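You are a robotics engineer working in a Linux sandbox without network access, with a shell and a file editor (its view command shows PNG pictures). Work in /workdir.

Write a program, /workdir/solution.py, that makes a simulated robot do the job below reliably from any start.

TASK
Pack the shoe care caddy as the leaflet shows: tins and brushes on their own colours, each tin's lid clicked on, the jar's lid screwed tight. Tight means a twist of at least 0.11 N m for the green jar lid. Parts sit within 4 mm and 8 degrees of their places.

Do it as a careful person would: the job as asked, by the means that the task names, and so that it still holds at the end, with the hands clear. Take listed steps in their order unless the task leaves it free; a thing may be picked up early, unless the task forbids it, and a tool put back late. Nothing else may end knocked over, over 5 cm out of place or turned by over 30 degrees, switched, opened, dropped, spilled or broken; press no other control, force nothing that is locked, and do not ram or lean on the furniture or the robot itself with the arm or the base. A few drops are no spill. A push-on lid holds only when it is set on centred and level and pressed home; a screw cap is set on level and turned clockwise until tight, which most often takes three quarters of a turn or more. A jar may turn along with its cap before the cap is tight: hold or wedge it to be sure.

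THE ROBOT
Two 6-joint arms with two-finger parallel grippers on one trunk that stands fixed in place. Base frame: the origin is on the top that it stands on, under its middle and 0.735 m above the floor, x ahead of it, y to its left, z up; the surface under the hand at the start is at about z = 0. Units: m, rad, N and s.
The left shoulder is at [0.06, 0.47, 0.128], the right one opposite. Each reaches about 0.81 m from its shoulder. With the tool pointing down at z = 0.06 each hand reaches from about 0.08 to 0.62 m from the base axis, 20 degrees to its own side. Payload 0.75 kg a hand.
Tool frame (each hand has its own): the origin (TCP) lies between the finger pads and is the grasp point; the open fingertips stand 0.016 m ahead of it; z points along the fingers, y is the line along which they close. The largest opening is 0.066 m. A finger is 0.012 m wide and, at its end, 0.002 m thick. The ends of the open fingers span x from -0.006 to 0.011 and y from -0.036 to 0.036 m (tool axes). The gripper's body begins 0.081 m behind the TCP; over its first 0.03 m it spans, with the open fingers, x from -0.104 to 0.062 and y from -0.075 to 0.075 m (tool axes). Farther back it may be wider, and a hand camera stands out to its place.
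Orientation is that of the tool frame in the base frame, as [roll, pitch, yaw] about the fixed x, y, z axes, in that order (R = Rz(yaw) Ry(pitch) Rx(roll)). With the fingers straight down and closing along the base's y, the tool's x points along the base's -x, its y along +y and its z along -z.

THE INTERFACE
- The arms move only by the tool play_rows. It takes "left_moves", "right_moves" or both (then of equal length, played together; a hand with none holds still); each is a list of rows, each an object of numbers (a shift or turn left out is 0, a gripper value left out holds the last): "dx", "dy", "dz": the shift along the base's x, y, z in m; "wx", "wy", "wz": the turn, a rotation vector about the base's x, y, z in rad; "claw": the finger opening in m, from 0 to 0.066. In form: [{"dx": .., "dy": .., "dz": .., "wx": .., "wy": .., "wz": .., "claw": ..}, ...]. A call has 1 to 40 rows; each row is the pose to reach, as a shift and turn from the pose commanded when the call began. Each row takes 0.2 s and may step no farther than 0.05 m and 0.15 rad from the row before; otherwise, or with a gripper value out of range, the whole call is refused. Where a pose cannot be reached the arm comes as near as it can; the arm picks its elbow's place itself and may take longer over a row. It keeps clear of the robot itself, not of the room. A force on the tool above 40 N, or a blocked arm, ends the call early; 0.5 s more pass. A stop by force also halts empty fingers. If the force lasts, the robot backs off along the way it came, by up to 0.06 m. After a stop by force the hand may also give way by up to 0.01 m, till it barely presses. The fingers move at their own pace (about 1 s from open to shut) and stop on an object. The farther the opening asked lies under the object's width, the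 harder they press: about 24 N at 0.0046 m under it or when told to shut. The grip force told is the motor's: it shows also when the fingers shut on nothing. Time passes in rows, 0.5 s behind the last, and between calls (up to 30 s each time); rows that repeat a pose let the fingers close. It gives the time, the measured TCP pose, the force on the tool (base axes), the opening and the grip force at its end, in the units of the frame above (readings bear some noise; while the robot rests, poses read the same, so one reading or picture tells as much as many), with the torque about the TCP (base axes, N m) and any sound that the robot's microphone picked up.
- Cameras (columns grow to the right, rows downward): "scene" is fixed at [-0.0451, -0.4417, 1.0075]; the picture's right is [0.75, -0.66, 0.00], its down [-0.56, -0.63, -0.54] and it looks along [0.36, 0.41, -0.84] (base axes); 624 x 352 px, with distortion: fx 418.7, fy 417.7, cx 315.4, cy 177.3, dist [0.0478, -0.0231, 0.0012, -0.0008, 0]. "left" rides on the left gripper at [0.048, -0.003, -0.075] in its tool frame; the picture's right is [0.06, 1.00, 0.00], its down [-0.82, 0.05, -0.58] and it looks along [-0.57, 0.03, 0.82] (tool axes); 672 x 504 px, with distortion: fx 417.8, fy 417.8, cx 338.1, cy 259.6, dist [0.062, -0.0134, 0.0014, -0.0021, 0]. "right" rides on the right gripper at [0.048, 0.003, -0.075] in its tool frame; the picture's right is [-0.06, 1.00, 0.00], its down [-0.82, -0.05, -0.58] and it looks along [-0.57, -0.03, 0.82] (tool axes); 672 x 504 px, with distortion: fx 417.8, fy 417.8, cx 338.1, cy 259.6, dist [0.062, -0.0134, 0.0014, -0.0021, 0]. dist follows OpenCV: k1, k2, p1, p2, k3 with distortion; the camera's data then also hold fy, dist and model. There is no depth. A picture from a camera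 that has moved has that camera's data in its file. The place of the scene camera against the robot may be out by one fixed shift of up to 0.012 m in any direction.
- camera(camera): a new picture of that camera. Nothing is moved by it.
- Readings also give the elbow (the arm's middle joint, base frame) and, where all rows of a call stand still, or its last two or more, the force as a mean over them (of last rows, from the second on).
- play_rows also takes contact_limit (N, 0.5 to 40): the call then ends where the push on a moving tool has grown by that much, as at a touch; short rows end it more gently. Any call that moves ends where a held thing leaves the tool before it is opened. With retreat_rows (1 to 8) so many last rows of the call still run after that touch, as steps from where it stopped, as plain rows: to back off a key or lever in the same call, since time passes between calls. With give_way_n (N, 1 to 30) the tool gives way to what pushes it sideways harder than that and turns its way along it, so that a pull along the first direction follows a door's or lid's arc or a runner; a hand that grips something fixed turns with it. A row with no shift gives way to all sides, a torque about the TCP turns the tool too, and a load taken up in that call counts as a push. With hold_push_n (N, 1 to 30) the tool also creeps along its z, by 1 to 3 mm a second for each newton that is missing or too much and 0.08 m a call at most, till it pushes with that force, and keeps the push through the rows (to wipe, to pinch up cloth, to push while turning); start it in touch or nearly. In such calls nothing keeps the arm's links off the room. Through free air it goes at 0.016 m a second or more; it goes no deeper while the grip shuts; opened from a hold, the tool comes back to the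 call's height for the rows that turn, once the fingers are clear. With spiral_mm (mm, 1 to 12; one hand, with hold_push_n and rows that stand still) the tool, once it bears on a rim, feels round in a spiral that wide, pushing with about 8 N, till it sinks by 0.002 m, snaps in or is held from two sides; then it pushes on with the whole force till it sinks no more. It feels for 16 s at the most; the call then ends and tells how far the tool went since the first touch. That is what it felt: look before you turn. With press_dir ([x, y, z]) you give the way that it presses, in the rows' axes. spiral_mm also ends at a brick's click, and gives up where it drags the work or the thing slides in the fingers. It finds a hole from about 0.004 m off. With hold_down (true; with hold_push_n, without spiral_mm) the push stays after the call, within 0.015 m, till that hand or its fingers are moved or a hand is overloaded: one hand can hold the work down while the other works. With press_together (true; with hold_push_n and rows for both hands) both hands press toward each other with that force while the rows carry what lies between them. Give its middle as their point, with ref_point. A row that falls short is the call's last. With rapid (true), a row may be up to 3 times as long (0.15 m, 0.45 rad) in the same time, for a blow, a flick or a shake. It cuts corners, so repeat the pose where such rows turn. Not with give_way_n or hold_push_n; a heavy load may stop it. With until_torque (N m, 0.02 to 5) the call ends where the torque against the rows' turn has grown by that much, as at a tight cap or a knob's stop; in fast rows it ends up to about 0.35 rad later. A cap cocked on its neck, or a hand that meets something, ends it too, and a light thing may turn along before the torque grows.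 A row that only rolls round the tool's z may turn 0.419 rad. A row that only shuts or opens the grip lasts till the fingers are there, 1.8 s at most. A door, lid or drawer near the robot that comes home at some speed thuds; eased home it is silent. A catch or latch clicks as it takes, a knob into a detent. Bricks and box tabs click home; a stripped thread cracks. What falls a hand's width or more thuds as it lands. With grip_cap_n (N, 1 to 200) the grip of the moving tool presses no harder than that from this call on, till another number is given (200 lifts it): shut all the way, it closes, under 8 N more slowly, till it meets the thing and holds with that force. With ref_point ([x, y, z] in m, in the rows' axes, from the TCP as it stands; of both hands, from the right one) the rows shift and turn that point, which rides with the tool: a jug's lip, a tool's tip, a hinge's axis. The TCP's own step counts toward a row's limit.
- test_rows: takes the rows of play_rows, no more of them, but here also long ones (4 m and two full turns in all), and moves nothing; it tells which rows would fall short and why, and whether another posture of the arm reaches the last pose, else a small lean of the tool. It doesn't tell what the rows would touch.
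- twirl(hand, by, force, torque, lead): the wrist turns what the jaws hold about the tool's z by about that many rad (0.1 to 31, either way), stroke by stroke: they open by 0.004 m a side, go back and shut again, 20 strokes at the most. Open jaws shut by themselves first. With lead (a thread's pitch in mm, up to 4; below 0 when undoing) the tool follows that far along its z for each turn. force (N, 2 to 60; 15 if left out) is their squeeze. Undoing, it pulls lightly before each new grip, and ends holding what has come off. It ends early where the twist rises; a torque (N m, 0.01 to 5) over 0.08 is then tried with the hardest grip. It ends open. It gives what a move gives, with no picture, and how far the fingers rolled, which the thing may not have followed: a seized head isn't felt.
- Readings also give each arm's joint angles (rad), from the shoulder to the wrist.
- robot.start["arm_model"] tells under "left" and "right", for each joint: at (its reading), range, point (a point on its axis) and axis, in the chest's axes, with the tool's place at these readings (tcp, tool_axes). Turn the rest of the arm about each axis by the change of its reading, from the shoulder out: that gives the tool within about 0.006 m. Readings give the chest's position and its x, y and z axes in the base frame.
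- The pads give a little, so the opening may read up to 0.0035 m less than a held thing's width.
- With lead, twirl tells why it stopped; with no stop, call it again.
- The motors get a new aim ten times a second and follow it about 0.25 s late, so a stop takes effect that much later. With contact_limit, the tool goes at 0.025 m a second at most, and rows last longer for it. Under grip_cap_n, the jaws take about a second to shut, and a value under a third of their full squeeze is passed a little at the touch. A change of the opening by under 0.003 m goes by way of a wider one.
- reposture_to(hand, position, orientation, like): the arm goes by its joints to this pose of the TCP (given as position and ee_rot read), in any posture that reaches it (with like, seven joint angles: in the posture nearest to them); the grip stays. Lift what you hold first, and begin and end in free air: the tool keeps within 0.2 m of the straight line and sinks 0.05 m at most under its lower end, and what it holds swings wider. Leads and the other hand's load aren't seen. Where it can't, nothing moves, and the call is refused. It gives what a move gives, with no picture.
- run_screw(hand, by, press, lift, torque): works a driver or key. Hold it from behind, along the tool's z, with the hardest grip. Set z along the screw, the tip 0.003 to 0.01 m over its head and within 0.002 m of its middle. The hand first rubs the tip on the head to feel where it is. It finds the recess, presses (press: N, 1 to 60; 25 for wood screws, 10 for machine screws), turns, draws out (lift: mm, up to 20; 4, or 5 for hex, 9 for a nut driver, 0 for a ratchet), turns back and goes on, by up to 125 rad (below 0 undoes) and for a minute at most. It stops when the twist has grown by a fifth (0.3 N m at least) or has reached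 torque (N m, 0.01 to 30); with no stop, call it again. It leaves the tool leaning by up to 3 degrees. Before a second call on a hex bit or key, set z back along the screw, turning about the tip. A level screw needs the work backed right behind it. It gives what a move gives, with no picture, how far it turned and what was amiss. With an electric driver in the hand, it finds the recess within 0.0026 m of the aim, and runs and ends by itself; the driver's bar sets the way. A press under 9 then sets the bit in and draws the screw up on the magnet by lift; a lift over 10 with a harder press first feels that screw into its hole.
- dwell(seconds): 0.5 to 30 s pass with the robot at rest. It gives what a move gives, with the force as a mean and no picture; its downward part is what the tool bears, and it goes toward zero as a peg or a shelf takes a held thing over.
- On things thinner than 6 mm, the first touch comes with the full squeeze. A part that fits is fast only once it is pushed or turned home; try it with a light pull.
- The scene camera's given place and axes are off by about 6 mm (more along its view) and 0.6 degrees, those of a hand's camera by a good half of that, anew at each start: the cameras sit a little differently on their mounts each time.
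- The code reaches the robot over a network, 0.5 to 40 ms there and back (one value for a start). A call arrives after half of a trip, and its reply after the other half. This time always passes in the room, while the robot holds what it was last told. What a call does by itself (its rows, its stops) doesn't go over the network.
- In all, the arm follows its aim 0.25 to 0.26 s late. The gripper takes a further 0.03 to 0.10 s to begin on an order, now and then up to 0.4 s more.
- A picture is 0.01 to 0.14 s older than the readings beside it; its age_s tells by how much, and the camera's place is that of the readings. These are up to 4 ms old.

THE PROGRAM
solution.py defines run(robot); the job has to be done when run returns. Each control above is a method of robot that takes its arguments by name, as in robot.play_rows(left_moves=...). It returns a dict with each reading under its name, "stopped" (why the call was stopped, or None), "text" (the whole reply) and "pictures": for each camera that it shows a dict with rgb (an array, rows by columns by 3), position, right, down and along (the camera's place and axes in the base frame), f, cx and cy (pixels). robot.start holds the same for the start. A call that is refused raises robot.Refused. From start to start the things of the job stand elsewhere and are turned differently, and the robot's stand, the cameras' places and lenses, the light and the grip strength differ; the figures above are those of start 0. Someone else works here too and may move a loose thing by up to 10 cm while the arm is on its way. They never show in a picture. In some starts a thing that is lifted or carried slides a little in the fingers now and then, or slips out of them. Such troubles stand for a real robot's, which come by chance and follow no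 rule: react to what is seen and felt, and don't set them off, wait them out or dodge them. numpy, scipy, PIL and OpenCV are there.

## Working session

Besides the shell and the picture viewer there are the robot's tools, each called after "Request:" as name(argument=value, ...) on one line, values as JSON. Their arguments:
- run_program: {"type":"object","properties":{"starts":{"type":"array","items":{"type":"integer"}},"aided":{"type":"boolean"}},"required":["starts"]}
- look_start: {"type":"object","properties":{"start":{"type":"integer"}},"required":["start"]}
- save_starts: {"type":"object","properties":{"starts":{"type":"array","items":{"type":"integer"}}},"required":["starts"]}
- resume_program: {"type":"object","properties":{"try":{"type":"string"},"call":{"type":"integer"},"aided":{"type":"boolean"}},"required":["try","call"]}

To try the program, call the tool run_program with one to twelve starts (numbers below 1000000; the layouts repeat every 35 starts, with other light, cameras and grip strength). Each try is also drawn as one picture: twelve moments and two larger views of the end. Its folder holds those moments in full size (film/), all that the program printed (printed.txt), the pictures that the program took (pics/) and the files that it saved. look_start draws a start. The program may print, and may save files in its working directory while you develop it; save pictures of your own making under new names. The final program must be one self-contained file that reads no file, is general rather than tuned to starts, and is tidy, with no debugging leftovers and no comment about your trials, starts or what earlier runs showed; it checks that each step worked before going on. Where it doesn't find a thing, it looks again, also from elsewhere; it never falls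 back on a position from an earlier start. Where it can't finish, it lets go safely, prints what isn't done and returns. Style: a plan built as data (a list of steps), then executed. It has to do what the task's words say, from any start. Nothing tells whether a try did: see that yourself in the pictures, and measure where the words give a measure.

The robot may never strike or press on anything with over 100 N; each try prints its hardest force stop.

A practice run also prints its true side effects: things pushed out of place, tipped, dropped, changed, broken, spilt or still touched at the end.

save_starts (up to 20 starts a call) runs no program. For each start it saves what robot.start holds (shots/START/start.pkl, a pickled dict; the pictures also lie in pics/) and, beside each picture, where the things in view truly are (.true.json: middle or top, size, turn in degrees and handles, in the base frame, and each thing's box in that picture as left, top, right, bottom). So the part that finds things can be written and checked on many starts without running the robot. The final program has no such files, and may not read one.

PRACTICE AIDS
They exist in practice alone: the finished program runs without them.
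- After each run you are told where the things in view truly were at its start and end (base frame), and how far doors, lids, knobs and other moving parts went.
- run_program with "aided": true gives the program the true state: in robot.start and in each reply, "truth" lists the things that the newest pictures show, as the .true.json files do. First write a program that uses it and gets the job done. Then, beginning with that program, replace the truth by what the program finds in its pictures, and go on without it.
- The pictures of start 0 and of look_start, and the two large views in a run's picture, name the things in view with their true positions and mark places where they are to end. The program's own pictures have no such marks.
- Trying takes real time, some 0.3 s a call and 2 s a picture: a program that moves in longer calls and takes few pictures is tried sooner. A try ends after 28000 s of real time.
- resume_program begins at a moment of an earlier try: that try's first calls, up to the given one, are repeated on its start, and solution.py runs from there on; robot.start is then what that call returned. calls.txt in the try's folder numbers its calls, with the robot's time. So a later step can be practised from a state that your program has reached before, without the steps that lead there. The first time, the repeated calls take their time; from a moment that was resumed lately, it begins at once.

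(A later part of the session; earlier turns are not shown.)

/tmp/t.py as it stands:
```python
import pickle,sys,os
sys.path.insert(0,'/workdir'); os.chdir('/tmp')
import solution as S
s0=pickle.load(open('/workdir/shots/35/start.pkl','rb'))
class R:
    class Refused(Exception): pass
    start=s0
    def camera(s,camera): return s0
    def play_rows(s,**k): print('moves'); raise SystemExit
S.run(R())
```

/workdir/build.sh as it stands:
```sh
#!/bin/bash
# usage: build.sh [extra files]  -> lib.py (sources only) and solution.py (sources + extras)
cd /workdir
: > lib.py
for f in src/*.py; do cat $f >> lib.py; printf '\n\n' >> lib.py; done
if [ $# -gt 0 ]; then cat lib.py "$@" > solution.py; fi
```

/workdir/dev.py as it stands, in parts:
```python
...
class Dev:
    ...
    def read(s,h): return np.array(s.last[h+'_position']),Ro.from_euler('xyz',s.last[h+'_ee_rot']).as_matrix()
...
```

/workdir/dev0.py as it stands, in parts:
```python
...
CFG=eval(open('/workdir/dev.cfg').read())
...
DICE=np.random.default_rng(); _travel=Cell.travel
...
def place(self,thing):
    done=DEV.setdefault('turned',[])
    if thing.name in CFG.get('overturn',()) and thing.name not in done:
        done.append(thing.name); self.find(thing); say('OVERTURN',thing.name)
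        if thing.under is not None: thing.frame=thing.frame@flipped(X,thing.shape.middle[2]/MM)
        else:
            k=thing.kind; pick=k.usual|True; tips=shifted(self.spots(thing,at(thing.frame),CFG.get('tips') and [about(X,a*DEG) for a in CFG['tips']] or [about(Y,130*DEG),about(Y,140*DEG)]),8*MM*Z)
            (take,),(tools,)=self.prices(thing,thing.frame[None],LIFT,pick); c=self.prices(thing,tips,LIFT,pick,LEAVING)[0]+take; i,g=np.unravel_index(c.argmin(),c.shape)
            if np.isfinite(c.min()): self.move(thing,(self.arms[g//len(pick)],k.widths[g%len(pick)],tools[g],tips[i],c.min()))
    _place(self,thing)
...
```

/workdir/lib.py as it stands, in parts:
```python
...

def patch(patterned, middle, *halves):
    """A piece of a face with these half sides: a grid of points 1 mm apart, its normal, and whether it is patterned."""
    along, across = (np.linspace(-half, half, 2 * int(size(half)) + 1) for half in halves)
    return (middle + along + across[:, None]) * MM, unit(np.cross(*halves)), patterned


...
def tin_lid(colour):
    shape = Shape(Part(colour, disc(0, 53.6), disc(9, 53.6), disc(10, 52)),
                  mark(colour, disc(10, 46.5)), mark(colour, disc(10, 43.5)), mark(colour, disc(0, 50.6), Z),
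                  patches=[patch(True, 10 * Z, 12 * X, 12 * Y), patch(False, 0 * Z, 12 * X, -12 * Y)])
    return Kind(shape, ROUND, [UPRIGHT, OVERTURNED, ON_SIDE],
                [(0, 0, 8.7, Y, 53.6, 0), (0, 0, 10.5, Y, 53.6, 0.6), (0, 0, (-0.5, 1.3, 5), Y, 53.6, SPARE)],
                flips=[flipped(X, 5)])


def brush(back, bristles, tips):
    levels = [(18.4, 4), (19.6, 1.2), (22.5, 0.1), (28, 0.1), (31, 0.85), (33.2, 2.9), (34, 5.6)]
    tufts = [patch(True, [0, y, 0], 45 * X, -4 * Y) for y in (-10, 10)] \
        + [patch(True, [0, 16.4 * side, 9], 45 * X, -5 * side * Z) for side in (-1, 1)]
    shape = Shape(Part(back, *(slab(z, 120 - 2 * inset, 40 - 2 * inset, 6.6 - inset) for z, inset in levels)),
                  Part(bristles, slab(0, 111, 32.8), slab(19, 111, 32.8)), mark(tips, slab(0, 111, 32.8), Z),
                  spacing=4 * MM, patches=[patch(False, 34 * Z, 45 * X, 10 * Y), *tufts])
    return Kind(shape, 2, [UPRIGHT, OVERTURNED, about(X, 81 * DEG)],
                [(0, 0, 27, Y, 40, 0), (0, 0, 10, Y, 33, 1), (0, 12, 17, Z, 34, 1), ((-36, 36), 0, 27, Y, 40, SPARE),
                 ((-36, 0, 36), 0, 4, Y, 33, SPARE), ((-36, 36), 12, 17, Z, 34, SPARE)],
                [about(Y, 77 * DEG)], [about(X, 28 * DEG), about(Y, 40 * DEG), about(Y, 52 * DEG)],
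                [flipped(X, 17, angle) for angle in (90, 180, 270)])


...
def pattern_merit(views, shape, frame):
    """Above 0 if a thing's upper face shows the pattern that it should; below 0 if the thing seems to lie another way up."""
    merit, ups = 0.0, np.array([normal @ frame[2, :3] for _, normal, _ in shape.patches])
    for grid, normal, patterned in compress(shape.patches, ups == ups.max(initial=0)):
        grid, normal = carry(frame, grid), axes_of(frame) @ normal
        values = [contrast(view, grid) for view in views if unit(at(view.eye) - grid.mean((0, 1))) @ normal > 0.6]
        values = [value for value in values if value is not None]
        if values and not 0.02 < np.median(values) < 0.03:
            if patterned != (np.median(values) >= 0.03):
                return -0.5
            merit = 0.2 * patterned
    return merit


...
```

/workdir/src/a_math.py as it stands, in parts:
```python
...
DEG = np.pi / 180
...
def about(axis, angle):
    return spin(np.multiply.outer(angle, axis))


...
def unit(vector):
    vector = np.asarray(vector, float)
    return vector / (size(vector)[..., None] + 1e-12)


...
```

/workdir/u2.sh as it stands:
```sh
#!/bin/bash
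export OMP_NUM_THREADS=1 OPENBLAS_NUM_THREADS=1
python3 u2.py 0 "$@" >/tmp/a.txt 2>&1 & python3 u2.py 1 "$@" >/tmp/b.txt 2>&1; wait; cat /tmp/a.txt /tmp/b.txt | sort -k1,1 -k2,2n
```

```bash
cd /workdir && python3 - <<'E'
def sub(f,a,b,n=1):
    s=open(f).read(); assert s.count(a)==n,(f,a,s.count(a)); open(f,'w').write(s.replace(a,b))
sub('src/c0_shapes.py','''def patch(patterned, middle, *halves):
    """A piece of a face with these half sides: a grid of points 1 mm apart, its normal, and whether it is patterned."""
''','''def patch(worth, middle, *halves):
    """A piece of a face: a grid of points 1 mm apart, its normal, and what seeing its pattern is worth (0 if it is plain)."""
''')
sub('src/c0_shapes.py',"unit(np.cross(*halves)), patterned","unit(np.cross(*halves)), worth")
sub('src/e_vision.py',"for grid, normal, patterned in","for grid, normal, worth in")
sub('src/e_vision.py',"if patterned != (np","if (worth > 0) != (np")
sub('src/e_vision.py',"merit = 0.2 * patterned","merit = worth")
f='src/d_models.py'
sub(f,"patch(True, [0, 16.4","patch(0.1, [0, 16.4")
s=open(f).read().replace('patch(True,','patch(0.2,').replace('patch(False,','patch(0,'); open(f,'w').write(s)
s=open('dev0.py').read()
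s=s.replace("CFG.get('tips') and [about(X,a*DEG) for a in CFG['tips']] or [about(Y,130*DEG),about(Y,140*DEG)]","[[about(X,62*DEG),about(X,70*DEG)],[about(Y,130*DEG),about(Y,140*DEG)],[about(Y,72*DEG),about(Y,76*DEG)]][DICE.choice(CFG.get('modes',[1]))]")
open('dev0.py','w').write(s)
E
./build.sh; ./u2.sh '040_*' | cut -d'|' -f1-3 | grep -E "true 81"; diff bak/c14a/src src
```

```text
start35 74 black 2 true 81   |  81 m1.15 sh0.92 od1.1 p0.1 e3 |  24 m0.42 sh0.43 od0.5 p0.0 e5 
start35 135 beige 2 true 81   |  81 m1.25 sh0.85 od2.0 p0.1 e1 |   1 m0.81 sh0.59 od1.1 p0.0 e6 
start36 74 black 2 true 81   |  81 m1.09 sh0.83 od1.3 p0.1 e1 | 129 m0.59 sh0.52 od0.9 p0.1 e7 
start36 146 beige 2 true 81   |  80 m1.19 sh0.84 od1.8 p0.1 e1 |  57 m0.80 sh0.55 od1.3 p0.1 e3 
start37 74 black 2 true 81   |  81 m0.97 sh0.90 od0.4 p0.1 e1 | 111 m0.60 sh0.65 od0.3 p0.1 e14 
start37 120 black 2 true 81   |  81 m1.14 sh0.90 od1.2 p0.1 e1 |  13 m0.07 sh0.56 od0.6 p-0.5 e4 
start37 187 beige 2 true 81   |  80 m1.31 sh0.89 od2.1 p0.1 e1 |   0 m0.41 sh0.73 od0.9 p-0.5 e3 
start38 72 black 2 true 81   |  81 m0.94 sh0.82 od0.6 p0.1 e1 | 116 m0.61 sh0.48 od0.7 p0.1 e6 
start38 97 black 2 true 81   |  81 m1.23 sh0.95 od1.4 p0.1 e1 |   0 m0.26 sh0.60 od0.8 p-0.5 e3 
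start38 169 beige 2 true 81   |  81 m1.05 sh0.81 od1.2 p0.1 e1 |   0 m0.49 sh0.41 od0.4 p0.0 e8 
start38 196 beige 2 true 81   |  81 m1.05 sh0.84 od1.0 p0.1 e1 |   0 m0.41 sh0.38 od0.2 p0.0 e6 
start39 74 black 2 true 81   |  80 m0.94 sh0.81 od0.6 p0.1 e2 |  38 m0.53 sh0.47 od0.8 p0.0 e14 
start39 124 black 2 true 81   |  81 m0.73 sh0.66 od0.3 p0.1 e1 |  28 m0.45 sh0.58 od0.4 p0.0 e5 
start39 288 beige 2 true 81   |  81 m1.04 sh0.79 od1.3 p0.1 e1 | 148 m0.38 sh0.31 od0.4 p0.2 e9 
start40 74 black 2 true 81   |  81 m1.04 sh0.89 od0.7 p0.1 e1 |  38 m0.48 sh0.44 od0.7 p0.0 e3 
start40 114 black 2 true 81   |  81 m1.11 sh0.87 od1.2 p0.1 e3 | 172 m0.36 sh0.87 od1.0 p-0.5 e2 
start40 135 black 2 true 81   |  81 m1.10 sh0.87 od1.2 p0.1 e1 | 180 m0.29 sh0.70 od0.9 p-0.5 e5 
start40 156 black 2 true 81 BAD  |   0 m0.66 sh0.40 od1.3 p0.0 e240 |  32 m0.52 sh0.42 od1.0 p0.0 e9 
start41 74 black 2 true 81   |  81 m0.99 sh0.90 od0.5 p0.1 e1 | 147 m0.55 sh0.43 od0.6 p0.2 e10 
start41 95 black 2 true 81   |  79 m0.60 sh0.38 od1.6 p0.0 e204 |  29 m0.52 sh0.36 od1.9 p0.0 e196 
start41 172 beige 2 true 81   |  81 m1.27 sh0.86 od2.0 p0.1 e1 | 124 m0.64 sh0.79 od-0.2 p0.1 e4 
start42 80 black 2 true 81   |  81 m0.81 sh0.68 od0.6 p0.1 e1 | 109 m0.73 sh0.56 od0.9 p0.1 e6 
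start42 121 black 2 true 81   |  81 m1.02 sh0.91 od0.5 p0.1 e2 | 103 m0.32 sh0.37 od0.3 p0.1 e19 
start42 146 black 2 true 81   |  81 m1.17 sh0.91 od1.3 p0.1 e1 | 145 m0.24 sh0.30 od0.7 p0.0 e4 
start42 212 beige 2 true 81   |  81 m0.98 sh0.76 od1.1 p0.1 e1 |  17 m0.63 sh0.65 od0.4 p0.0 e6 
diff bak/c14a/src/a_math.py src/a_math.py
8c8
< from itertools import product
---
> from itertools import compress, product
diff bak/c14a/src/c0_shapes.py src/c0_shapes.py
72,73c72,76
< class Shape:
<     """A union of parts, with the edges and the skin by which pictures are matched.
---
> def patch(worth, middle, *halves):
>     """A piece of a face: a grid of points 1 mm apart, its normal, and what seeing its pattern is worth (0 if it is plain)."""
>     along, across = (np.linspace(-half, half, 2 * int(size(half)) + 1) for half in halves)
>     return (middle + along + across[:, None]) * MM, unit(np.cross(*halves)), worth
> 
75,77c78,79
<     If of its top and bottom one is patterned and the other plain, `pattern` gives the half sides of a patch on them (mm)
<     and which is the patterned one (1 for the top, -1 for the bottom).
<     """
---
> class Shape:
>     """A union of parts, with the edges and the skin by which pictures are matched. Its patches tell which side is up."""
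79,80c81,82
<     def __init__(self, *parts, spacing=3 * MM, pattern=None):
<         self.parts, self.spacing, self.pattern = parts, spacing, pattern
---
>     def __init__(self, *parts, spacing=3 * MM, patches=()):
>         self.parts, self.spacing, self.patches = parts, spacing, patches
diff bak/c14a/src/d_models.py src/d_models.py
62,64c62,64
< def flipped(axis, height):
<     """Half a turn about an axis through a point so many mm up a thing."""
<     return shifted(pose(axes=about(axis, np.pi)) @ pose(-height * MM * Z), height * MM * Z)
---
> def flipped(axis, height, angle=180):
>     """A turn by so many degrees about an axis through a point so many mm up a thing."""
>     return shifted(pose(axes=about(axis, angle * DEG)) @ pose(-height * MM * Z), height * MM * Z)
72c72,73
<     Let go at a tilt of `topples`, it tips onto its foot. Turned by `flip`, it looks much the same.
---
>     It is put down in its `rests`, but may also be found in its `perches`. Let go at a tilt of `topples`, it tips onto
>     its foot. Turned by one of its `flips`, it looks much the same.
75,76c76,78
<     def __init__(self, shape, turns, rests, pinches, topples=(), flip=None, pad=PAD, unseen=0.0):
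<         self.shape, self.turns, self.rests, self.topples, self.flip = shape, turns, np.array(rests), topples, flip
---
>     def __init__(self, shape, turns, rests, pinches, perches=(), topples=(), flips=(), pad=PAD, unseen=0.0):
>         self.shape, self.turns, self.topples, self.flips = shape, turns, topples, flips
>         self.rests, self.attitudes = np.array(rests), np.array([*rests, *perches])
78c80
<         self.lows = (self.rests[:, None] @ axes_of(self.twins))[:, :, 2].reshape(-1, 3)
---
>         self.lows = (self.attitudes[:, None] @ axes_of(self.twins))[:, :, 2].reshape(-1, 3)
97c99
<                 flip=flipped(X, 11))
---
>                 flips=[flipped(X, 11)])
102c104,105
<                   mark(colour, disc(10, 46.5)), mark(colour, disc(10, 43.5)), mark(colour, disc(0, 50.6), Z), pattern=(12, 12, 1))
---
>                   mark(colour, disc(10, 46.5)), mark(colour, disc(10, 43.5)), mark(colour, disc(0, 50.6), Z),
>                   patches=[patch(0.2, 10 * Z, 12 * X, 12 * Y), patch(0, 0 * Z, 12 * X, -12 * Y)])
105c108
<                 flip=flipped(X, 5))
---
>                 flips=[flipped(X, 5)])
109a113,114
>     tufts = [patch(0.2, [0, y, 0], 45 * X, -4 * Y) for y in (-10, 10)] \
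>         + [patch(0.1, [0, 16.4 * side, 9], 45 * X, -5 * side * Z) for side in (-1, 1)]
112,113c117,118
<                   spacing=4 * MM, pattern=(45, 10, -1))
<     return Kind(shape, 2, [UPRIGHT, OVERTURNED, ON_SIDE],
---
>                   spacing=4 * MM, patches=[patch(0, 34 * Z, 45 * X, 10 * Y), *tufts])
>     return Kind(shape, 2, [UPRIGHT, OVERTURNED, about(X, 81 * DEG)],
116c121,122
<                 [about(X, 28 * DEG), about(Y, 40 * DEG), about(Y, 52 * DEG)], flipped(X, 17))
---
>                 [about(Y, 77 * DEG)], [about(X, 28 * DEG), about(Y, 40 * DEG), about(Y, 52 * DEG)],
>                 [flipped(X, 17, angle) for angle in (90, 180, 270)])
126c132
<            JAR_SIDES + [(0, 0, 47, about(Z, k * np.pi / 8) @ Y, 34, 0.6) for k in range(4)], flip=flipped(X, 22.7))
---
>            JAR_SIDES + [(0, 0, 47, about(Z, k * np.pi / 8) @ Y, 34, 0.6) for k in range(4)], flips=[flipped(X, 22.7)])
128c134,135
< JAR_LID = Kind(Shape(Part('green', disc(0, 41), disc(14, 41)), mark('green', disc(0, 35), Z), pattern=(12, 12, -1)),
---
> JAR_LID = Kind(Shape(Part('green', disc(0, 41), disc(14, 41)), mark('green', disc(0, 35), Z),
>                      patches=[patch(0, 14 * Z, 12 * X, 12 * Y), patch(0.2, 0 * Z, 12 * X, -12 * Y)]),
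130c137
<                flip=flipped(X, 7), pad=PAD * Z, unseen=1.0)
---
>                flips=[flipped(X, 7)], pad=PAD * Z, unseen=1.0)
138c145
<                (0, (-6, 6), (9, 29, 49), X, 40, SPARE), (0, 6, 29, Z, 58, SPARE + 1)], flip=flipped(X, 34))
---
>                (0, (-6, 6), (9, 29, 49), X, 40, SPARE), (0, 6, 29, Z, 58, SPARE + 1)], flips=[flipped(X, 34)])
146c153
<             1, [UPRIGHT, about(X, 89 * DEG), about(X, -87.3 * DEG)],
---
>             1, [about(X, 89 * DEG), about(X, -87.3 * DEG)],
148c155
<              (0, 0, (12, 32), X, 23, SPARE), (0, -1, 12, Y, 4, SPARE)], flip=flipped(Z, 0))
---
>              (0, 0, (12, 32), X, 23, SPARE), (0, -1, 12, Y, 4, SPARE)], [UPRIGHT], flips=[flipped(Z, 0)])
diff bak/c14a/src/e_vision.py src/e_vision.py
243c243
<     """How patterned a flat patch looks, given as a grid of points 1 mm apart; None if too little of it shows."""
---
>     """How patterned a patch looks, a strip only along its length; None if too little of it shows."""
252c252,253
<     return np.percentile(np.abs(light - cv2.GaussianBlur(light, (0, 0), 2.5)).ravel()[shown], 75)
---
>     smooth = cv2.GaussianBlur(light, (0, int(len(grid) < len(grid[0]))), 2.5)
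>     return np.percentile(np.abs(light - smooth).ravel()[shown], 75)
256,260c257,261
<     """Above 0 if a thing's pattern shows on the face where it should; below 0 if the thing seems to be the wrong way up."""
<     length, width, patterned = shape.pattern
<     for side in np.sign(frame[2, 2]) * np.array([1, -1]):
<         grid = carry(frame, np.mgrid[-length:length + 1, -width:width + 1, :1].T[0] * MM + (side > 0) * shape.high[2] * Z)
<         values = [contrast(view, grid) for view in views if unit(at(view.eye) - grid.mean((0, 1))) @ frame[:3, 2] * side > 0.6]
---
>     """Above 0 if a thing's upper face shows the pattern that it should; below 0 if the thing seems to lie another way up."""
>     merit, ups = 0.0, np.array([normal @ frame[2, :3] for _, normal, _ in shape.patches])
>     for grid, normal, worth in compress(shape.patches, ups == ups.max(initial=0)):
>         grid, normal = carry(frame, grid), axes_of(frame) @ normal
>         values = [contrast(view, grid) for view in views if unit(at(view.eye) - grid.mean((0, 1))) @ normal > 0.6]
263,265c264,267
<             busy = np.median(values) >= 0.03
<             return 0.2 * busy if busy == (side == patterned) else -0.5
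<     return 0.0
---
>             if (worth > 0) != (np.median(values) >= 0.03):
>                 return -0.5
>             merit = worth
>     return merit
diff bak/c14a/src/f_find.py src/f_find.py
33c33
<     axes = about(Z, dice.random(count) * 2 * np.pi) @ dice.choice(kind.rests, count)
---
>     axes = about(Z, dice.random(count) * 2 * np.pi) @ dice.choice(kind.attitudes, count)
61c61
<         rests = kind.rests[:, 2, 2]
---
>         rests = kind.attitudes[:, 2, 2]
90c90
<         self.pattern = pattern_merit(views, shape, self.frame) if shape.pattern else 0.0
---
>         self.pattern = pattern_merit(views, shape, self.frame)
116c116
<     return 0.1 * (frame[2, 2] < 0.9) + 0.1 * (frame[2, 2] < -0.5 and not shape.pattern)
---
>     return 0.1 * (frame[2, 2] < 0.9) + 0.1 * (frame[2, 2] < -0.5 and not shape.patches)
155c155
<     if found and kind.flip is not None:
---
>     if found:
157c157,159
<         found.append(sight(best.views, kind, best.frame @ kind.flip, others, 0.003, 0.1))
---
>         for flip in kind.flips:
>             frame = laid_flat(kind, best.frame @ flip) if abs(flip[2, 2]) < 0.5 else best.frame @ flip
>             found.append(sight(best.views, kind, frame, others, 0.003, 0.1))
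diff bak/c14a/src/h_pack.py src/h_pack.py
107c107
<         for rest in rests or kind.rests[(kind.rests[:, 2, 2] > -0.5) | overturned][kind is HORN:]:
---
>         for rest in rests or kind.rests[(kind.rests[:, 2, 2] > -0.5) | overturned]:
152c152,154
<             tips = shifted(self.spots(thing, place, kind.topples), PALM_SLACK * Z)
---
>             sideways = abs(thing.frame[2, 1]) > 0.7
>             topples = [tilt for tilt in kind.topples if (tilt[2, 1] > 0.1) == sideways]
>             tips = shifted(self.spots(thing, place, topples), PALM_SLACK * Z)
diff bak/c14a/src/i_job.py src/i_job.py
23c23
<             thing.place = thing.place @ HORN.flip  # its slot takes it either way; its upper side goes toward the robot
---
>             thing.place = thing.place @ HORN.flips[0]  # its slot takes it either way; its upper side goes toward the robot
```

```bash
cd /workdir && echo "dict(only=('black brush','beige brush'),overturn=('black brush','beige brush'),modes=(0,0,1,1,2),searches=1,most=700)" > dev.cfg && ./build.sh dev0.py && OMP_NUM_THREADS=1 python3 /tmp/t.py
```

```text
moves
```

Request:
run_program(starts=[40,37,39,42,43,44,45,46,47,48], aided=true)

```text
start 40: the program ran to its end; ended at 484 s after 168 calls; force stops 0; side effects: none; picture: runs/041_start40/film.png
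truly, at the start (base frame, m): red wax tin middle [0.558, 0.442, 0.011], turned 24.0 degrees; blue wax tin middle [0.202, -0.004, 0.018], turned -56.0 degrees; yellow wax tin middle [0.605, 0.288, 0.011], turned -65.0 degrees; shoe cream jar middle [0.362, 0.341, 0.033], turned 43.0 degrees; black travel brush middle [0.233, -0.245, 0.025], turned 12.0 degrees; beige travel brush middle [0.358, -0.33, 0.025], turned -69.0 degrees; dauber brush middle [0.156, -0.324, 0.014], turned 82.0 degrees; suede eraser middle [0.238, -0.47, 0.029], turned 163.0 degrees; proofing stick middle [0.514, -0.361, 0.047], turned 120.0 degrees; red wax lid middle [0.214, 0.382, 0.013], turned 33.0 degrees; blue wax lid middle [0.206, 0.265, 0.013], turned 38.0 degrees; yellow wax lid middle [0.327, 0.481, 0.005], turned -99.0 degrees; green jar lid middle [0.446, 0.332, 0.015], turned -109.0 degrees; shoe care caddy middle [0.358, -0.008, 0.031], turned -90.0 degrees; blue work board middle [0.367, -0.008, 0.004], turned -90.0 degrees; drying block middle [0.452, -0.293, 0.023], turned -90.0 degrees
truly, at the end (base frame, m): blue wax tin middle [0.202, -0.004, 0.018], turned -56.0 degrees; yellow wax tin middle [0.605, 0.288, 0.011], turned -65.0 degrees; shoe cream jar middle [0.362, 0.341, 0.033], turned 43.0 degrees; black travel brush middle [0.37, 0.069, 0.039], turned 90.0 degrees; beige travel brush middle [0.368, -0.086, 0.039], turned -90.0 degrees; dauber brush middle [0.156, -0.324, 0.014], turned 82.0 degrees; dauber brush middle [0.424, -0.421, 0.06], turned -6.0 degrees; pocket horn middle [0.449, -0.349, 0.072], turned -90.0 degrees; suede eraser middle [0.238, -0.47, 0.029], turned 163.0 degrees; proofing stick middle [0.514, -0.361, 0.047], turned 120.0 degrees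; red wax lid middle [0.214, 0.382, 0.013], turned 33.0 degrees; blue wax lid middle [0.206, 0.265, 0.013], turned 38.0 degrees; yellow wax lid middle [0.327, 0.481, 0.005], turned -99.0 degrees; green jar lid middle [0.446, 0.332, 0.015], turned -109.0 degrees; drying block middle [0.452, -0.293, 0.023], turned -90.0 degrees

start 37: the program ran to its end; ended at 543 s after 197 calls; force stops 0; side effects: none; picture: runs/041_start37/film.png
truly, at the start (base frame, m): red wax tin middle [0.383, 0.374, 0.019], turned 98.0 degrees; blue wax tin middle [0.498, 0.442, 0.019], turned 156.0 degrees; yellow wax tin middle [0.195, 0.508, 0.011], turned 39.0 degrees; shoe cream jar middle [0.489, 0.242, 0.033], turned 173.0 degrees; black travel brush middle [0.199, -0.358, 0.024], turned 42.0 degrees; beige travel brush middle [0.318, -0.329, 0.025], turned -96.0 degrees; dauber brush middle [0.511, 0.149, 0.06], turned -81.0 degrees; dauber brush middle [0.501, -0.032, 0.06], turned -107.0 degrees; pocket horn middle [0.449, -0.299, 0.072], turned -90.0 degrees; suede eraser middle [0.408, -0.387, 0.037], turned -144.0 degrees; proofing stick middle [0.159, -0.191, 0.013], turned -90.0 degrees; red wax lid middle [0.203, 0.112, 0.012], turned 108.0 degrees; blue wax lid middle [0.416, 0.464, 0.013], turned 112.0 degrees; yellow wax lid middle [0.202, 0.419, 0.012], turned 124.0 degrees; green jar lid middle [0.55, 0.317, 0.007], turned 171.0 degrees; drying block middle [0.452, -0.243, 0.023], turned -90.0 degrees
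truly, at the end (base frame, m): red wax tin middle [0.383, 0.374, 0.019], turned 98.0 degrees; blue wax tin middle [0.498, 0.442, 0.019], turned 156.0 degrees; yellow wax tin middle [0.195, 0.508, 0.011], turned 39.0 degrees; shoe cream jar middle [0.489, 0.242, 0.033], turned 173.0 degrees; black travel brush middle [0.369, 0.121, 0.039], turned 90.0 degrees; beige travel brush middle [0.369, -0.036, 0.039], turned -90.0 degrees; dauber brush middle [0.511, 0.149, 0.06], turned -81.0 degrees; dauber brush middle [0.501, -0.032, 0.06], turned -107.0 degrees; pocket horn middle [0.449, -0.299, 0.072], turned -90.0 degrees; suede eraser middle [0.408, -0.387, 0.037], turned -144.0 degrees; red wax lid middle [0.203, 0.112, 0.012], turned 108.0 degrees; blue wax lid middle [0.416, 0.464, 0.013], turned 112.0 degrees; yellow wax lid middle [0.202, 0.419, 0.012], turned 124.0 degrees; green jar lid middle [0.55, 0.317, 0.007], turned 171.0 degrees; drying block middle [0.452, -0.243, 0.023], turned -90.0 degrees; shoe care caddy middle [0.358, 0.042, 0.031], turned -90.0 degrees

start 39: the program ran to its end; ended at 573 s after 196 calls; force stops 0; side effects: none; picture: runs/041_start39/film.png
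truly, at the start (base frame, m): red wax tin middle [0.6, 0.362, 0.011], turned -142.0 degrees; blue wax tin middle [0.212, 0.044, 0.019], turned -138.0 degrees; yellow wax tin middle [0.375, 0.438, 0.019], turned 89.0 degrees; shoe cream jar middle [0.509, 0.46, 0.033], turned -113.0 degrees; black travel brush middle [0.346, -0.21, 0.025], turned 35.0 degrees; beige travel brush middle [0.22, -0.314, 0.025], turned -108.0 degrees; dauber brush middle [0.554, -0.224, 0.052], turned 52.0 degrees; dauber brush middle [0.353, -0.415, 0.052], turned -58.0 degrees; pocket horn middle [0.449, -0.299, 0.072], turned -90.0 degrees; suede eraser middle [0.421, -0.384, 0.037], turned 18.0 degrees; proofing stick middle [0.344, -0.308, 0.047], turned 61.0 degrees; red wax lid middle [0.279, 0.383, 0.013], turned 144.0 degrees; blue wax lid middle [0.265, 0.546, 0.005], turned 60.0 degrees; yellow wax lid middle [0.449, 0.334, 0.013], turned 172.0 degrees; green jar lid middle [0.374, 0.348, 0.015], turned 10.0 degrees; shoe care caddy middle [0.358, 0.042, 0.031], turned -90.0 degrees
truly, at the end (base frame, m): red wax tin middle [0.6, 0.362, 0.011], turned -142.0 degrees; blue wax tin middle [0.212, 0.044, 0.019], turned -138.0 degrees; yellow wax tin middle [0.375, 0.438, 0.019], turned 89.0 degrees; shoe cream jar middle [0.509, 0.46, 0.033], turned -113.0 degrees; black travel brush middle [0.369, 0.121, 0.039], turned 90.0 degrees; beige travel brush middle [0.368, -0.036, 0.039], turned -90.0 degrees; dauber brush middle [0.554, -0.224, 0.052], turned 52.0 degrees; dauber brush middle [0.353, -0.415, 0.052], turned -58.0 degrees; pocket horn middle [0.449, -0.299, 0.072], turned -90.0 degrees; suede eraser middle [0.421, -0.384, 0.037], turned 18.0 degrees; proofing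 stick middle [0.344, -0.308, 0.047], turned 61.0 degrees; red wax lid middle [0.279, 0.383, 0.013], turned 144.0 degrees; blue wax lid middle [0.265, 0.546, 0.005], turned 60.0 degrees; yellow wax lid middle [0.449, 0.334, 0.013], turned 172.0 degrees; green jar lid middle [0.374, 0.348, 0.015], turned 10.0 degrees; drying block middle [0.452, -0.243, 0.023], turned -90.0 degrees

start 42: the program ran to its end; ended at 553 s after 197 calls; force stops 0; side effects: none; picture: runs/041_start42/film.png
truly, at the start (base frame, m): red wax tin middle [0.332, 0.415, 0.019], turned 28.0 degrees; blue wax tin middle [0.2, 0.372, 0.017], turned -7.0 degrees; yellow wax tin middle [0.457, 0.294, 0.019], turned 150.0 degrees; shoe cream jar middle [0.191, 0.169, 0.03], turned 165.0 degrees; black travel brush middle [0.232, -0.21, 0.025], turned -81.0 degrees; beige travel brush middle [0.436, -0.404, 0.024], turned 113.0 degrees; dauber brush middle [0.322, -0.311, 0.06], turned 146.0 degrees; dauber brush middle [0.525, -0.253, 0.06], turned 83.0 degrees; pocket horn middle [0.449, -0.299, 0.072], turned -90.0 degrees; suede eraser middle [0.168, -0.052, 0.01], turned 97.0 degrees; proofing stick middle [0.514, -0.132, 0.047], turned 72.0 degrees; red wax lid middle [0.48, 0.443, 0.013], turned 109.0 degrees; blue wax lid middle [0.227, 0.447, 0.013], turned -172.0 degrees; yellow wax lid middle [0.369, 0.26, 0.013], turned -23.0 degrees; green jar lid middle [0.597, 0.319, 0.007], turned 18.0 degrees; drying block middle [0.452, -0.243, 0.023], turned -90.0 degrees
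truly, at the end (base frame, m): red wax tin middle [0.332, 0.415, 0.019], turned 28.0 degrees; blue wax tin middle [0.2, 0.372, 0.017], turned -7.0 degrees; yellow wax tin middle [0.457, 0.294, 0.019], turned 150.0 degrees; shoe cream jar middle [0.191, 0.169, 0.03], turned 165.0 degrees; black travel brush middle [0.369, 0.119, 0.039], turned 90.0 degrees; beige travel brush middle [0.368, -0.035, 0.039], turned 90.0 degrees; dauber brush middle [0.322, -0.311, 0.06], turned 146.0 degrees; dauber brush middle [0.525, -0.253, 0.06], turned 83.0 degrees; pocket horn middle [0.449, -0.299, 0.072], turned -90.0 degrees; suede eraser middle [0.168, -0.052, 0.01], turned 97.0 degrees; proofing stick middle [0.514, -0.132, 0.047], turned 72.0 degrees; red wax lid middle [0.48, 0.443, 0.013], turned 109.0 degrees; blue wax lid middle [0.227, 0.447, 0.013], turned -172.0 degrees; yellow wax lid middle [0.369, 0.26, 0.013], turned -23.0 degrees; green jar lid middle [0.597, 0.319, 0.007], turned 18.0 degrees; drying block middle [0.452, -0.243, 0.023], turned -90.0 degrees

start 43: the program ran to its end; ended at 635 s after 239 calls; force stops 0; side effects: none; picture: runs/041_start43/film.png
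truly, at the start (base frame, m): red wax tin middle [0.411, 0.444, 0.019], turned 158.0 degrees; blue wax tin middle [0.403, 0.569, 0.011], turned 150.0 degrees; yellow wax tin middle [0.237, 0.441, 0.019], turned 135.0 degrees; shoe cream jar middle [0.457, 0.26, 0.033], turned -153.0 degrees; black travel brush middle [0.292, -0.218, 0.025], turned -88.0 degrees; beige travel brush middle [0.204, -0.36, 0.025], turned -41.0 degrees; dauber brush middle [0.379, -0.152, 0.06], turned -45.0 degrees; dauber brush middle [0.31, -0.323, 0.06], turned -131.0 degrees; pocket horn middle [0.449, -0.299, 0.072], turned -90.0 degrees; suede eraser middle [0.511, -0.203, 0.037], turned -134.0 degrees; red wax lid middle [0.202, 0.144, 0.012], turned -107.0 degrees; blue wax lid middle [0.201, 0.316, 0.011], turned -115.0 degrees; yellow wax lid middle [0.299, 0.264, 0.013], turned -60.0 degrees; green jar lid middle [0.532, 0.381, 0.013], turned 105.0 degrees; shoe care caddy middle [0.358, 0.042, 0.031], turned -90.0 degrees; blue work board middle [0.367, 0.042, 0.004], turned -90.0 degrees
truly, at the end (base frame, m): red wax tin middle [0.411, 0.444, 0.019], turned 158.0 degrees; blue wax tin middle [0.403, 0.569, 0.011], turned 150.0 degrees; yellow wax tin middle [0.237, 0.441, 0.019], turned 135.0 degrees; shoe cream jar middle [0.457, 0.26, 0.033], turned -153.0 degrees; black travel brush middle [0.368, 0.12, 0.039], turned 90.0 degrees; beige travel brush middle [0.369, -0.036, 0.039], turned 90.0 degrees; dauber brush middle [0.379, -0.152, 0.06], turned -45.0 degrees; dauber brush middle [0.31, -0.323, 0.06], turned -131.0 degrees; pocket horn middle [0.449, -0.299, 0.072], turned -90.0 degrees; suede eraser middle [0.511, -0.203, 0.037], turned -134.0 degrees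; proofing stick middle [0.234, -0.207, 0.047], turned -176.0 degrees; red wax lid middle [0.202, 0.144, 0.012], turned -107.0 degrees; blue wax lid middle [0.201, 0.316, 0.011], turned -115.0 degrees; yellow wax lid middle [0.299, 0.264, 0.013], turned -60.0 degrees; green jar lid middle [0.532, 0.381, 0.013], turned 105.0 degrees; drying block middle [0.452, -0.243, 0.023], turned -90.0 degrees
Setback: no clear way

start 44: the program ran to its end; ended at 533 s after 192 calls; force stops 0; side effects: none; picture: runs/041_start44/film.png
truly, at the start (base frame, m): red wax tin middle [0.319, 0.575, 0.011], turned 99.0 degrees; blue wax tin middle [0.214, 0.316, 0.019], turned -117.0 degrees; yellow wax tin middle [0.192, 0.134, 0.016], turned 13.0 degrees; shoe cream jar middle [0.428, 0.316, 0.033], turned 131.0 degrees; black travel brush middle [0.345, -0.193, 0.025], turned -171.0 degrees; beige travel brush middle [0.211, -0.353, 0.025], turned -154.0 degrees; dauber brush middle [0.315, -0.413, 0.052], turned 84.0 degrees; dauber brush middle [0.42, -0.45, 0.01], turned -174.0 degrees; pocket horn middle [0.449, -0.299, 0.072], turned -90.0 degrees; suede eraser middle [0.571, -0.302, 0.01], turned -81.0 degrees; proofing stick middle [0.514, -0.229, 0.047], turned -166.0 degrees; red wax lid middle [0.563, 0.328, 0.005], turned 39.0 degrees; blue wax lid middle [0.378, 0.458, 0.013], turned -90.0 degrees; yellow wax lid middle [0.331, 0.324, 0.013], turned -93.0 degrees; green jar lid middle [0.477, 0.411, 0.015], turned -96.0 degrees; shoe care caddy middle [0.358, 0.042, 0.031], turned -90.0 degrees
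truly, at the end (base frame, m): red wax tin middle [0.319, 0.575, 0.011], turned 99.0 degrees; blue wax tin middle [0.214, 0.316, 0.019], turned -117.0 degrees; yellow wax tin middle [0.192, 0.134, 0.016], turned 13.0 degrees; shoe cream jar middle [0.428, 0.316, 0.033], turned 131.0 degrees; black travel brush middle [0.368, 0.119, 0.039], turned 90.0 degrees; beige travel brush middle [0.368, -0.036, 0.039], turned -90.0 degrees; dauber brush middle [0.315, -0.413, 0.052], turned 84.0 degrees; dauber brush middle [0.42, -0.45, 0.01], turned -174.0 degrees; pocket horn middle [0.449, -0.299, 0.072], turned -90.0 degrees; suede eraser middle [0.571, -0.302, 0.01], turned -81.0 degrees; proofing stick middle [0.514, -0.229, 0.047], turned -166.0 degrees; red wax lid middle [0.563, 0.328, 0.005], turned 39.0 degrees; blue wax lid middle [0.378, 0.458, 0.013], turned -90.0 degrees; yellow wax lid middle [0.331, 0.324, 0.013], turned -93.0 degrees; green jar lid middle [0.477, 0.411, 0.015], turned -96.0 degrees; drying block middle [0.452, -0.243, 0.023], turned -90.0 degrees
Setback: stopped in row 10 (right hand): the held thing left the tool; the commanded pose is now the measured one

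start 45: the program ran to its end; ended at 685 s after 236 calls; force stops 0; side effects: none; picture: runs/041_start45/film.png
truly, at the start (base frame, m): red wax tin middle [0.465, 0.321, 0.019], turned -73.0 degrees; blue wax tin middle [0.141, 0.083, 0.016], turned -154.0 degrees; yellow wax tin middle [0.338, 0.311, 0.019], turned 40.0 degrees; shoe cream jar middle [0.432, 0.394, 0.033], turned -86.0 degrees; black travel brush middle [0.328, -0.475, 0.017], turned -9.0 degrees; beige travel brush middle [0.269, -0.319, 0.025], turned 163.0 degrees; dauber brush middle [0.358, -0.404, 0.06], turned -1.0 degrees; dauber brush middle [0.231, -0.228, 0.06], turned 139.0 degrees; pocket horn middle [0.399, -0.349, 0.072], turned -90.0 degrees; suede eraser middle [0.46, -0.34, 0.037], turned -13.0 degrees; proofing stick middle [0.435, -0.085, 0.047], turned -165.0 degrees; red wax lid middle [0.142, 0.279, 0.01], turned -31.0 degrees; blue wax lid middle [0.25, 0.312, 0.013], turned 30.0 degrees; yellow wax lid middle [0.144, -0.023, 0.01], turned 33.0 degrees; green jar lid middle [0.227, 0.451, 0.011], turned 135.0 degrees; shoe care caddy middle [0.308, -0.008, 0.031], turned -90.0 degrees
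truly, at the end (base frame, m): red wax tin middle [0.465, 0.321, 0.019], turned -73.0 degrees; blue wax tin middle [0.141, 0.083, 0.016], turned -154.0 degrees; yellow wax tin middle [0.338, 0.311, 0.019], turned 40.0 degrees; shoe cream jar middle [0.432, 0.394, 0.033], turned -86.0 degrees; black travel brush middle [0.319, 0.069, 0.039], turned 90.0 degrees; beige travel brush middle [0.319, -0.086, 0.039], turned 90.0 degrees; dauber brush middle [0.358, -0.404, 0.06], turned -1.0 degrees; dauber brush middle [0.231, -0.228, 0.06], turned 139.0 degrees; pocket horn middle [0.399, -0.349, 0.072], turned -90.0 degrees; suede eraser middle [0.46, -0.34, 0.037], turned -13.0 degrees; proofing stick middle [0.435, -0.085, 0.047], turned -165.0 degrees; red wax lid middle [0.142, 0.279, 0.01], turned -31.0 degrees; blue wax lid middle [0.25, 0.312, 0.013], turned 30.0 degrees; yellow wax lid middle [0.144, -0.023, 0.01], turned 33.0 degrees; green jar lid middle [0.227, 0.451, 0.011], turned 135.0 degrees; drying block middle [0.402, -0.293, 0.023], turned -90.0 degrees
Setback: black brush is not where it was
Setback: beige brush is not where it was
Setback: beige brush is not where it was
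Setback: beige brush is not where it was

start 46: the program ran to its end; ended at 297 s after 111 calls; force stops 0; side effects: none; picture: runs/041_start46/film.png
truly, at the start (base frame, m): red wax tin middle [0.288, 0.49, 0.017], turned 31.0 degrees; blue wax tin middle [0.439, 0.339, 0.019], turned 160.0 degrees; yellow wax tin middle [0.209, 0.354, 0.019], turned -92.0 degrees; shoe cream jar middle [0.192, 0.433, 0.03], turned 173.0 degrees; black travel brush middle [0.211, -0.355, 0.025], turned -133.0 degrees; beige travel brush middle [0.364, -0.218, 0.025], turned -88.0 degrees; dauber brush middle [0.226, -0.137, 0.06], turned 151.0 degrees; dauber brush middle [0.413, -0.355, 0.06], turned -79.0 degrees; pocket horn middle [0.449, -0.299, 0.072], turned -90.0 degrees; suede eraser middle [0.343, -0.349, 0.037], turned -88.0 degrees; proofing stick middle [0.509, -0.198, 0.047], turned 94.0 degrees; red wax lid middle [0.214, 0.113, 0.013], turned 162.0 degrees; blue wax lid middle [0.414, 0.531, 0.005], turned 13.0 degrees; yellow wax lid middle [0.337, 0.383, 0.013], turned 152.0 degrees; green jar lid middle [0.539, 0.417, 0.012], turned -120.0 degrees; drying block middle [0.452, -0.243, 0.023], turned -90.0 degrees
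truly, at the end (base frame, m): red wax tin middle [0.288, 0.49, 0.017], turned 31.0 degrees; blue wax tin middle [0.439, 0.339, 0.019], turned 160.0 degrees; yellow wax tin middle [0.209, 0.354, 0.019], turned -92.0 degrees; shoe cream jar middle [0.192, 0.433, 0.03], turned 173.0 degrees; black travel brush middle [0.369, 0.119, 0.039], turned 89.0 degrees; beige travel brush middle [0.368, -0.037, 0.039], turned -90.0 degrees; dauber brush middle [0.226, -0.137, 0.06], turned 151.0 degrees; dauber brush middle [0.413, -0.355, 0.06], turned -79.0 degrees; pocket horn middle [0.449, -0.299, 0.072], turned -90.0 degrees; suede eraser middle [0.343, -0.349, 0.037], turned -88.0 degrees; proofing stick middle [0.509, -0.198, 0.047], turned 94.0 degrees; red wax lid middle [0.214, 0.113, 0.013], turned 162.0 degrees; blue wax lid middle [0.414, 0.531, 0.005], turned 13.0 degrees; yellow wax lid middle [0.337, 0.383, 0.013], turned 152.0 degrees; green jar lid middle [0.539, 0.417, 0.012], turned -120.0 degrees; drying block middle [0.452, -0.243, 0.023], turned -90.0 degrees

start 47: the program ran to its end; ended at 627 s after 230 calls; force stops 0; side effects: none; picture: runs/041_start47/film.png
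truly, at the start (base frame, m): red wax tin middle [0.366, 0.569, 0.011], turned -5.0 degrees; blue wax tin middle [0.457, 0.261, 0.019], turned -19.0 degrees; yellow wax tin middle [0.204, 0.159, 0.018], turned -174.0 degrees; shoe cream jar middle [0.501, -0.021, 0.033], turned -124.0 degrees; black travel brush middle [0.29, -0.416, 0.023], turned -75.0 degrees; beige travel brush middle [0.385, -0.221, 0.025], turned -88.0 degrees; dauber brush middle [0.309, -0.199, 0.06], turned 121.0 degrees; dauber brush middle [0.473, -0.385, 0.06], turned -173.0 degrees; pocket horn middle [0.449, -0.299, 0.072], turned -90.0 degrees; suede eraser middle [0.158, -0.31, 0.01], turned 66.0 degrees; proofing stick middle [0.418, -0.389, 0.047], turned 70.0 degrees; red wax lid middle [0.432, 0.428, 0.013], turned -97.0 degrees; blue wax lid middle [0.197, 0.328, 0.011], turned -130.0 degrees; yellow wax lid middle [0.328, 0.427, 0.013], turned 90.0 degrees; green jar lid middle [0.516, 0.426, 0.015], turned 127.0 degrees; shoe care caddy middle [0.358, 0.042, 0.031], turned -90.0 degrees
truly, at the end (base frame, m): red wax tin middle [0.366, 0.569, 0.011], turned -5.0 degrees; blue wax tin middle [0.457, 0.261, 0.019], turned -19.0 degrees; yellow wax tin middle [0.204, 0.159, 0.018], turned -174.0 degrees; shoe cream jar middle [0.501, -0.021, 0.033], turned -124.0 degrees; black travel brush middle [0.368, 0.12, 0.039], turned -90.0 degrees; beige travel brush middle [0.368, -0.037, 0.039], turned 90.0 degrees; dauber brush middle [0.309, -0.199, 0.06], turned 121.0 degrees; dauber brush middle [0.473, -0.385, 0.06], turned -173.0 degrees; pocket horn middle [0.449, -0.299, 0.072], turned -90.0 degrees; suede eraser middle [0.158, -0.31, 0.01], turned 66.0 degrees; proofing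 stick middle [0.418, -0.389, 0.047], turned 70.0 degrees; red wax lid middle [0.432, 0.428, 0.013], turned -97.0 degrees; blue wax lid middle [0.197, 0.328, 0.011], turned -130.0 degrees; yellow wax lid middle [0.328, 0.427, 0.013], turned 90.0 degrees; green jar lid middle [0.516, 0.426, 0.015], turned 127.0 degrees; drying block middle [0.452, -0.243, 0.023], turned -90.0 degrees
Setback: black brush is not where it was

start 48: the program ran to its end; ended at 446 s after 162 calls; force stops 0; side effects: none; picture: runs/041_start48/film.png
truly, at the start (base frame, m): red wax tin middle [0.447, 0.451, 0.019], turned -167.0 degrees; blue wax tin middle [0.385, 0.363, 0.019], turned 29.0 degrees; yellow wax tin middle [0.19, 0.314, 0.015], turned -172.0 degrees; shoe cream jar middle [0.614, 0.334, 0.025], turned 16.0 degrees; black travel brush middle [0.19, -0.251, 0.023], turned 58.0 degrees; beige travel brush middle [0.512, -0.252, 0.025], turned -90.0 degrees; dauber brush middle [0.38, -0.434, 0.052], turned -21.0 degrees; dauber brush middle [0.566, -0.198, 0.052], turned 122.0 degrees; pocket horn middle [0.449, -0.299, 0.072], turned -90.0 degrees; suede eraser middle [0.233, -0.354, 0.037], turned -82.0 degrees; proofing stick middle [0.279, -0.397, 0.047], turned -36.0 degrees; red wax lid middle [0.355, 0.481, 0.013], turned -134.0 degrees; blue wax lid middle [0.204, 0.231, 0.012], turned 71.0 degrees; yellow wax lid middle [0.256, 0.436, 0.013], turned -50.0 degrees; green jar lid middle [0.319, 0.236, 0.015], turned -180.0 degrees; shoe care caddy middle [0.358, 0.042, 0.031], turned -90.0 degrees
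truly, at the end (base frame, m): red wax tin middle [0.447, 0.451, 0.019], turned -167.0 degrees; blue wax tin middle [0.385, 0.363, 0.019], turned 29.0 degrees; yellow wax tin middle [0.19, 0.314, 0.015], turned -172.0 degrees; shoe cream jar middle [0.614, 0.334, 0.025], turned 16.0 degrees; black travel brush middle [0.369, 0.119, 0.039], turned 90.0 degrees; beige travel brush middle [0.369, -0.036, 0.039], turned -90.0 degrees; dauber brush middle [0.38, -0.434, 0.052], turned -21.0 degrees; dauber brush middle [0.566, -0.198, 0.052], turned 122.0 degrees; pocket horn middle [0.449, -0.299, 0.072], turned -90.0 degrees; suede eraser middle [0.233, -0.354, 0.037], turned -82.0 degrees; proofing stick middle [0.279, -0.397, 0.047], turned -36.0 degrees; red wax lid middle [0.355, 0.481, 0.013], turned -134.0 degrees; blue wax lid middle [0.204, 0.231, 0.012], turned 71.0 degrees; yellow wax lid middle [0.256, 0.436, 0.013], turned -50.0 degrees; green jar lid middle [0.319, 0.236, 0.015], turned -180.0 degrees; drying block middle [0.452, -0.243, 0.023], turned -90.0 degrees
```

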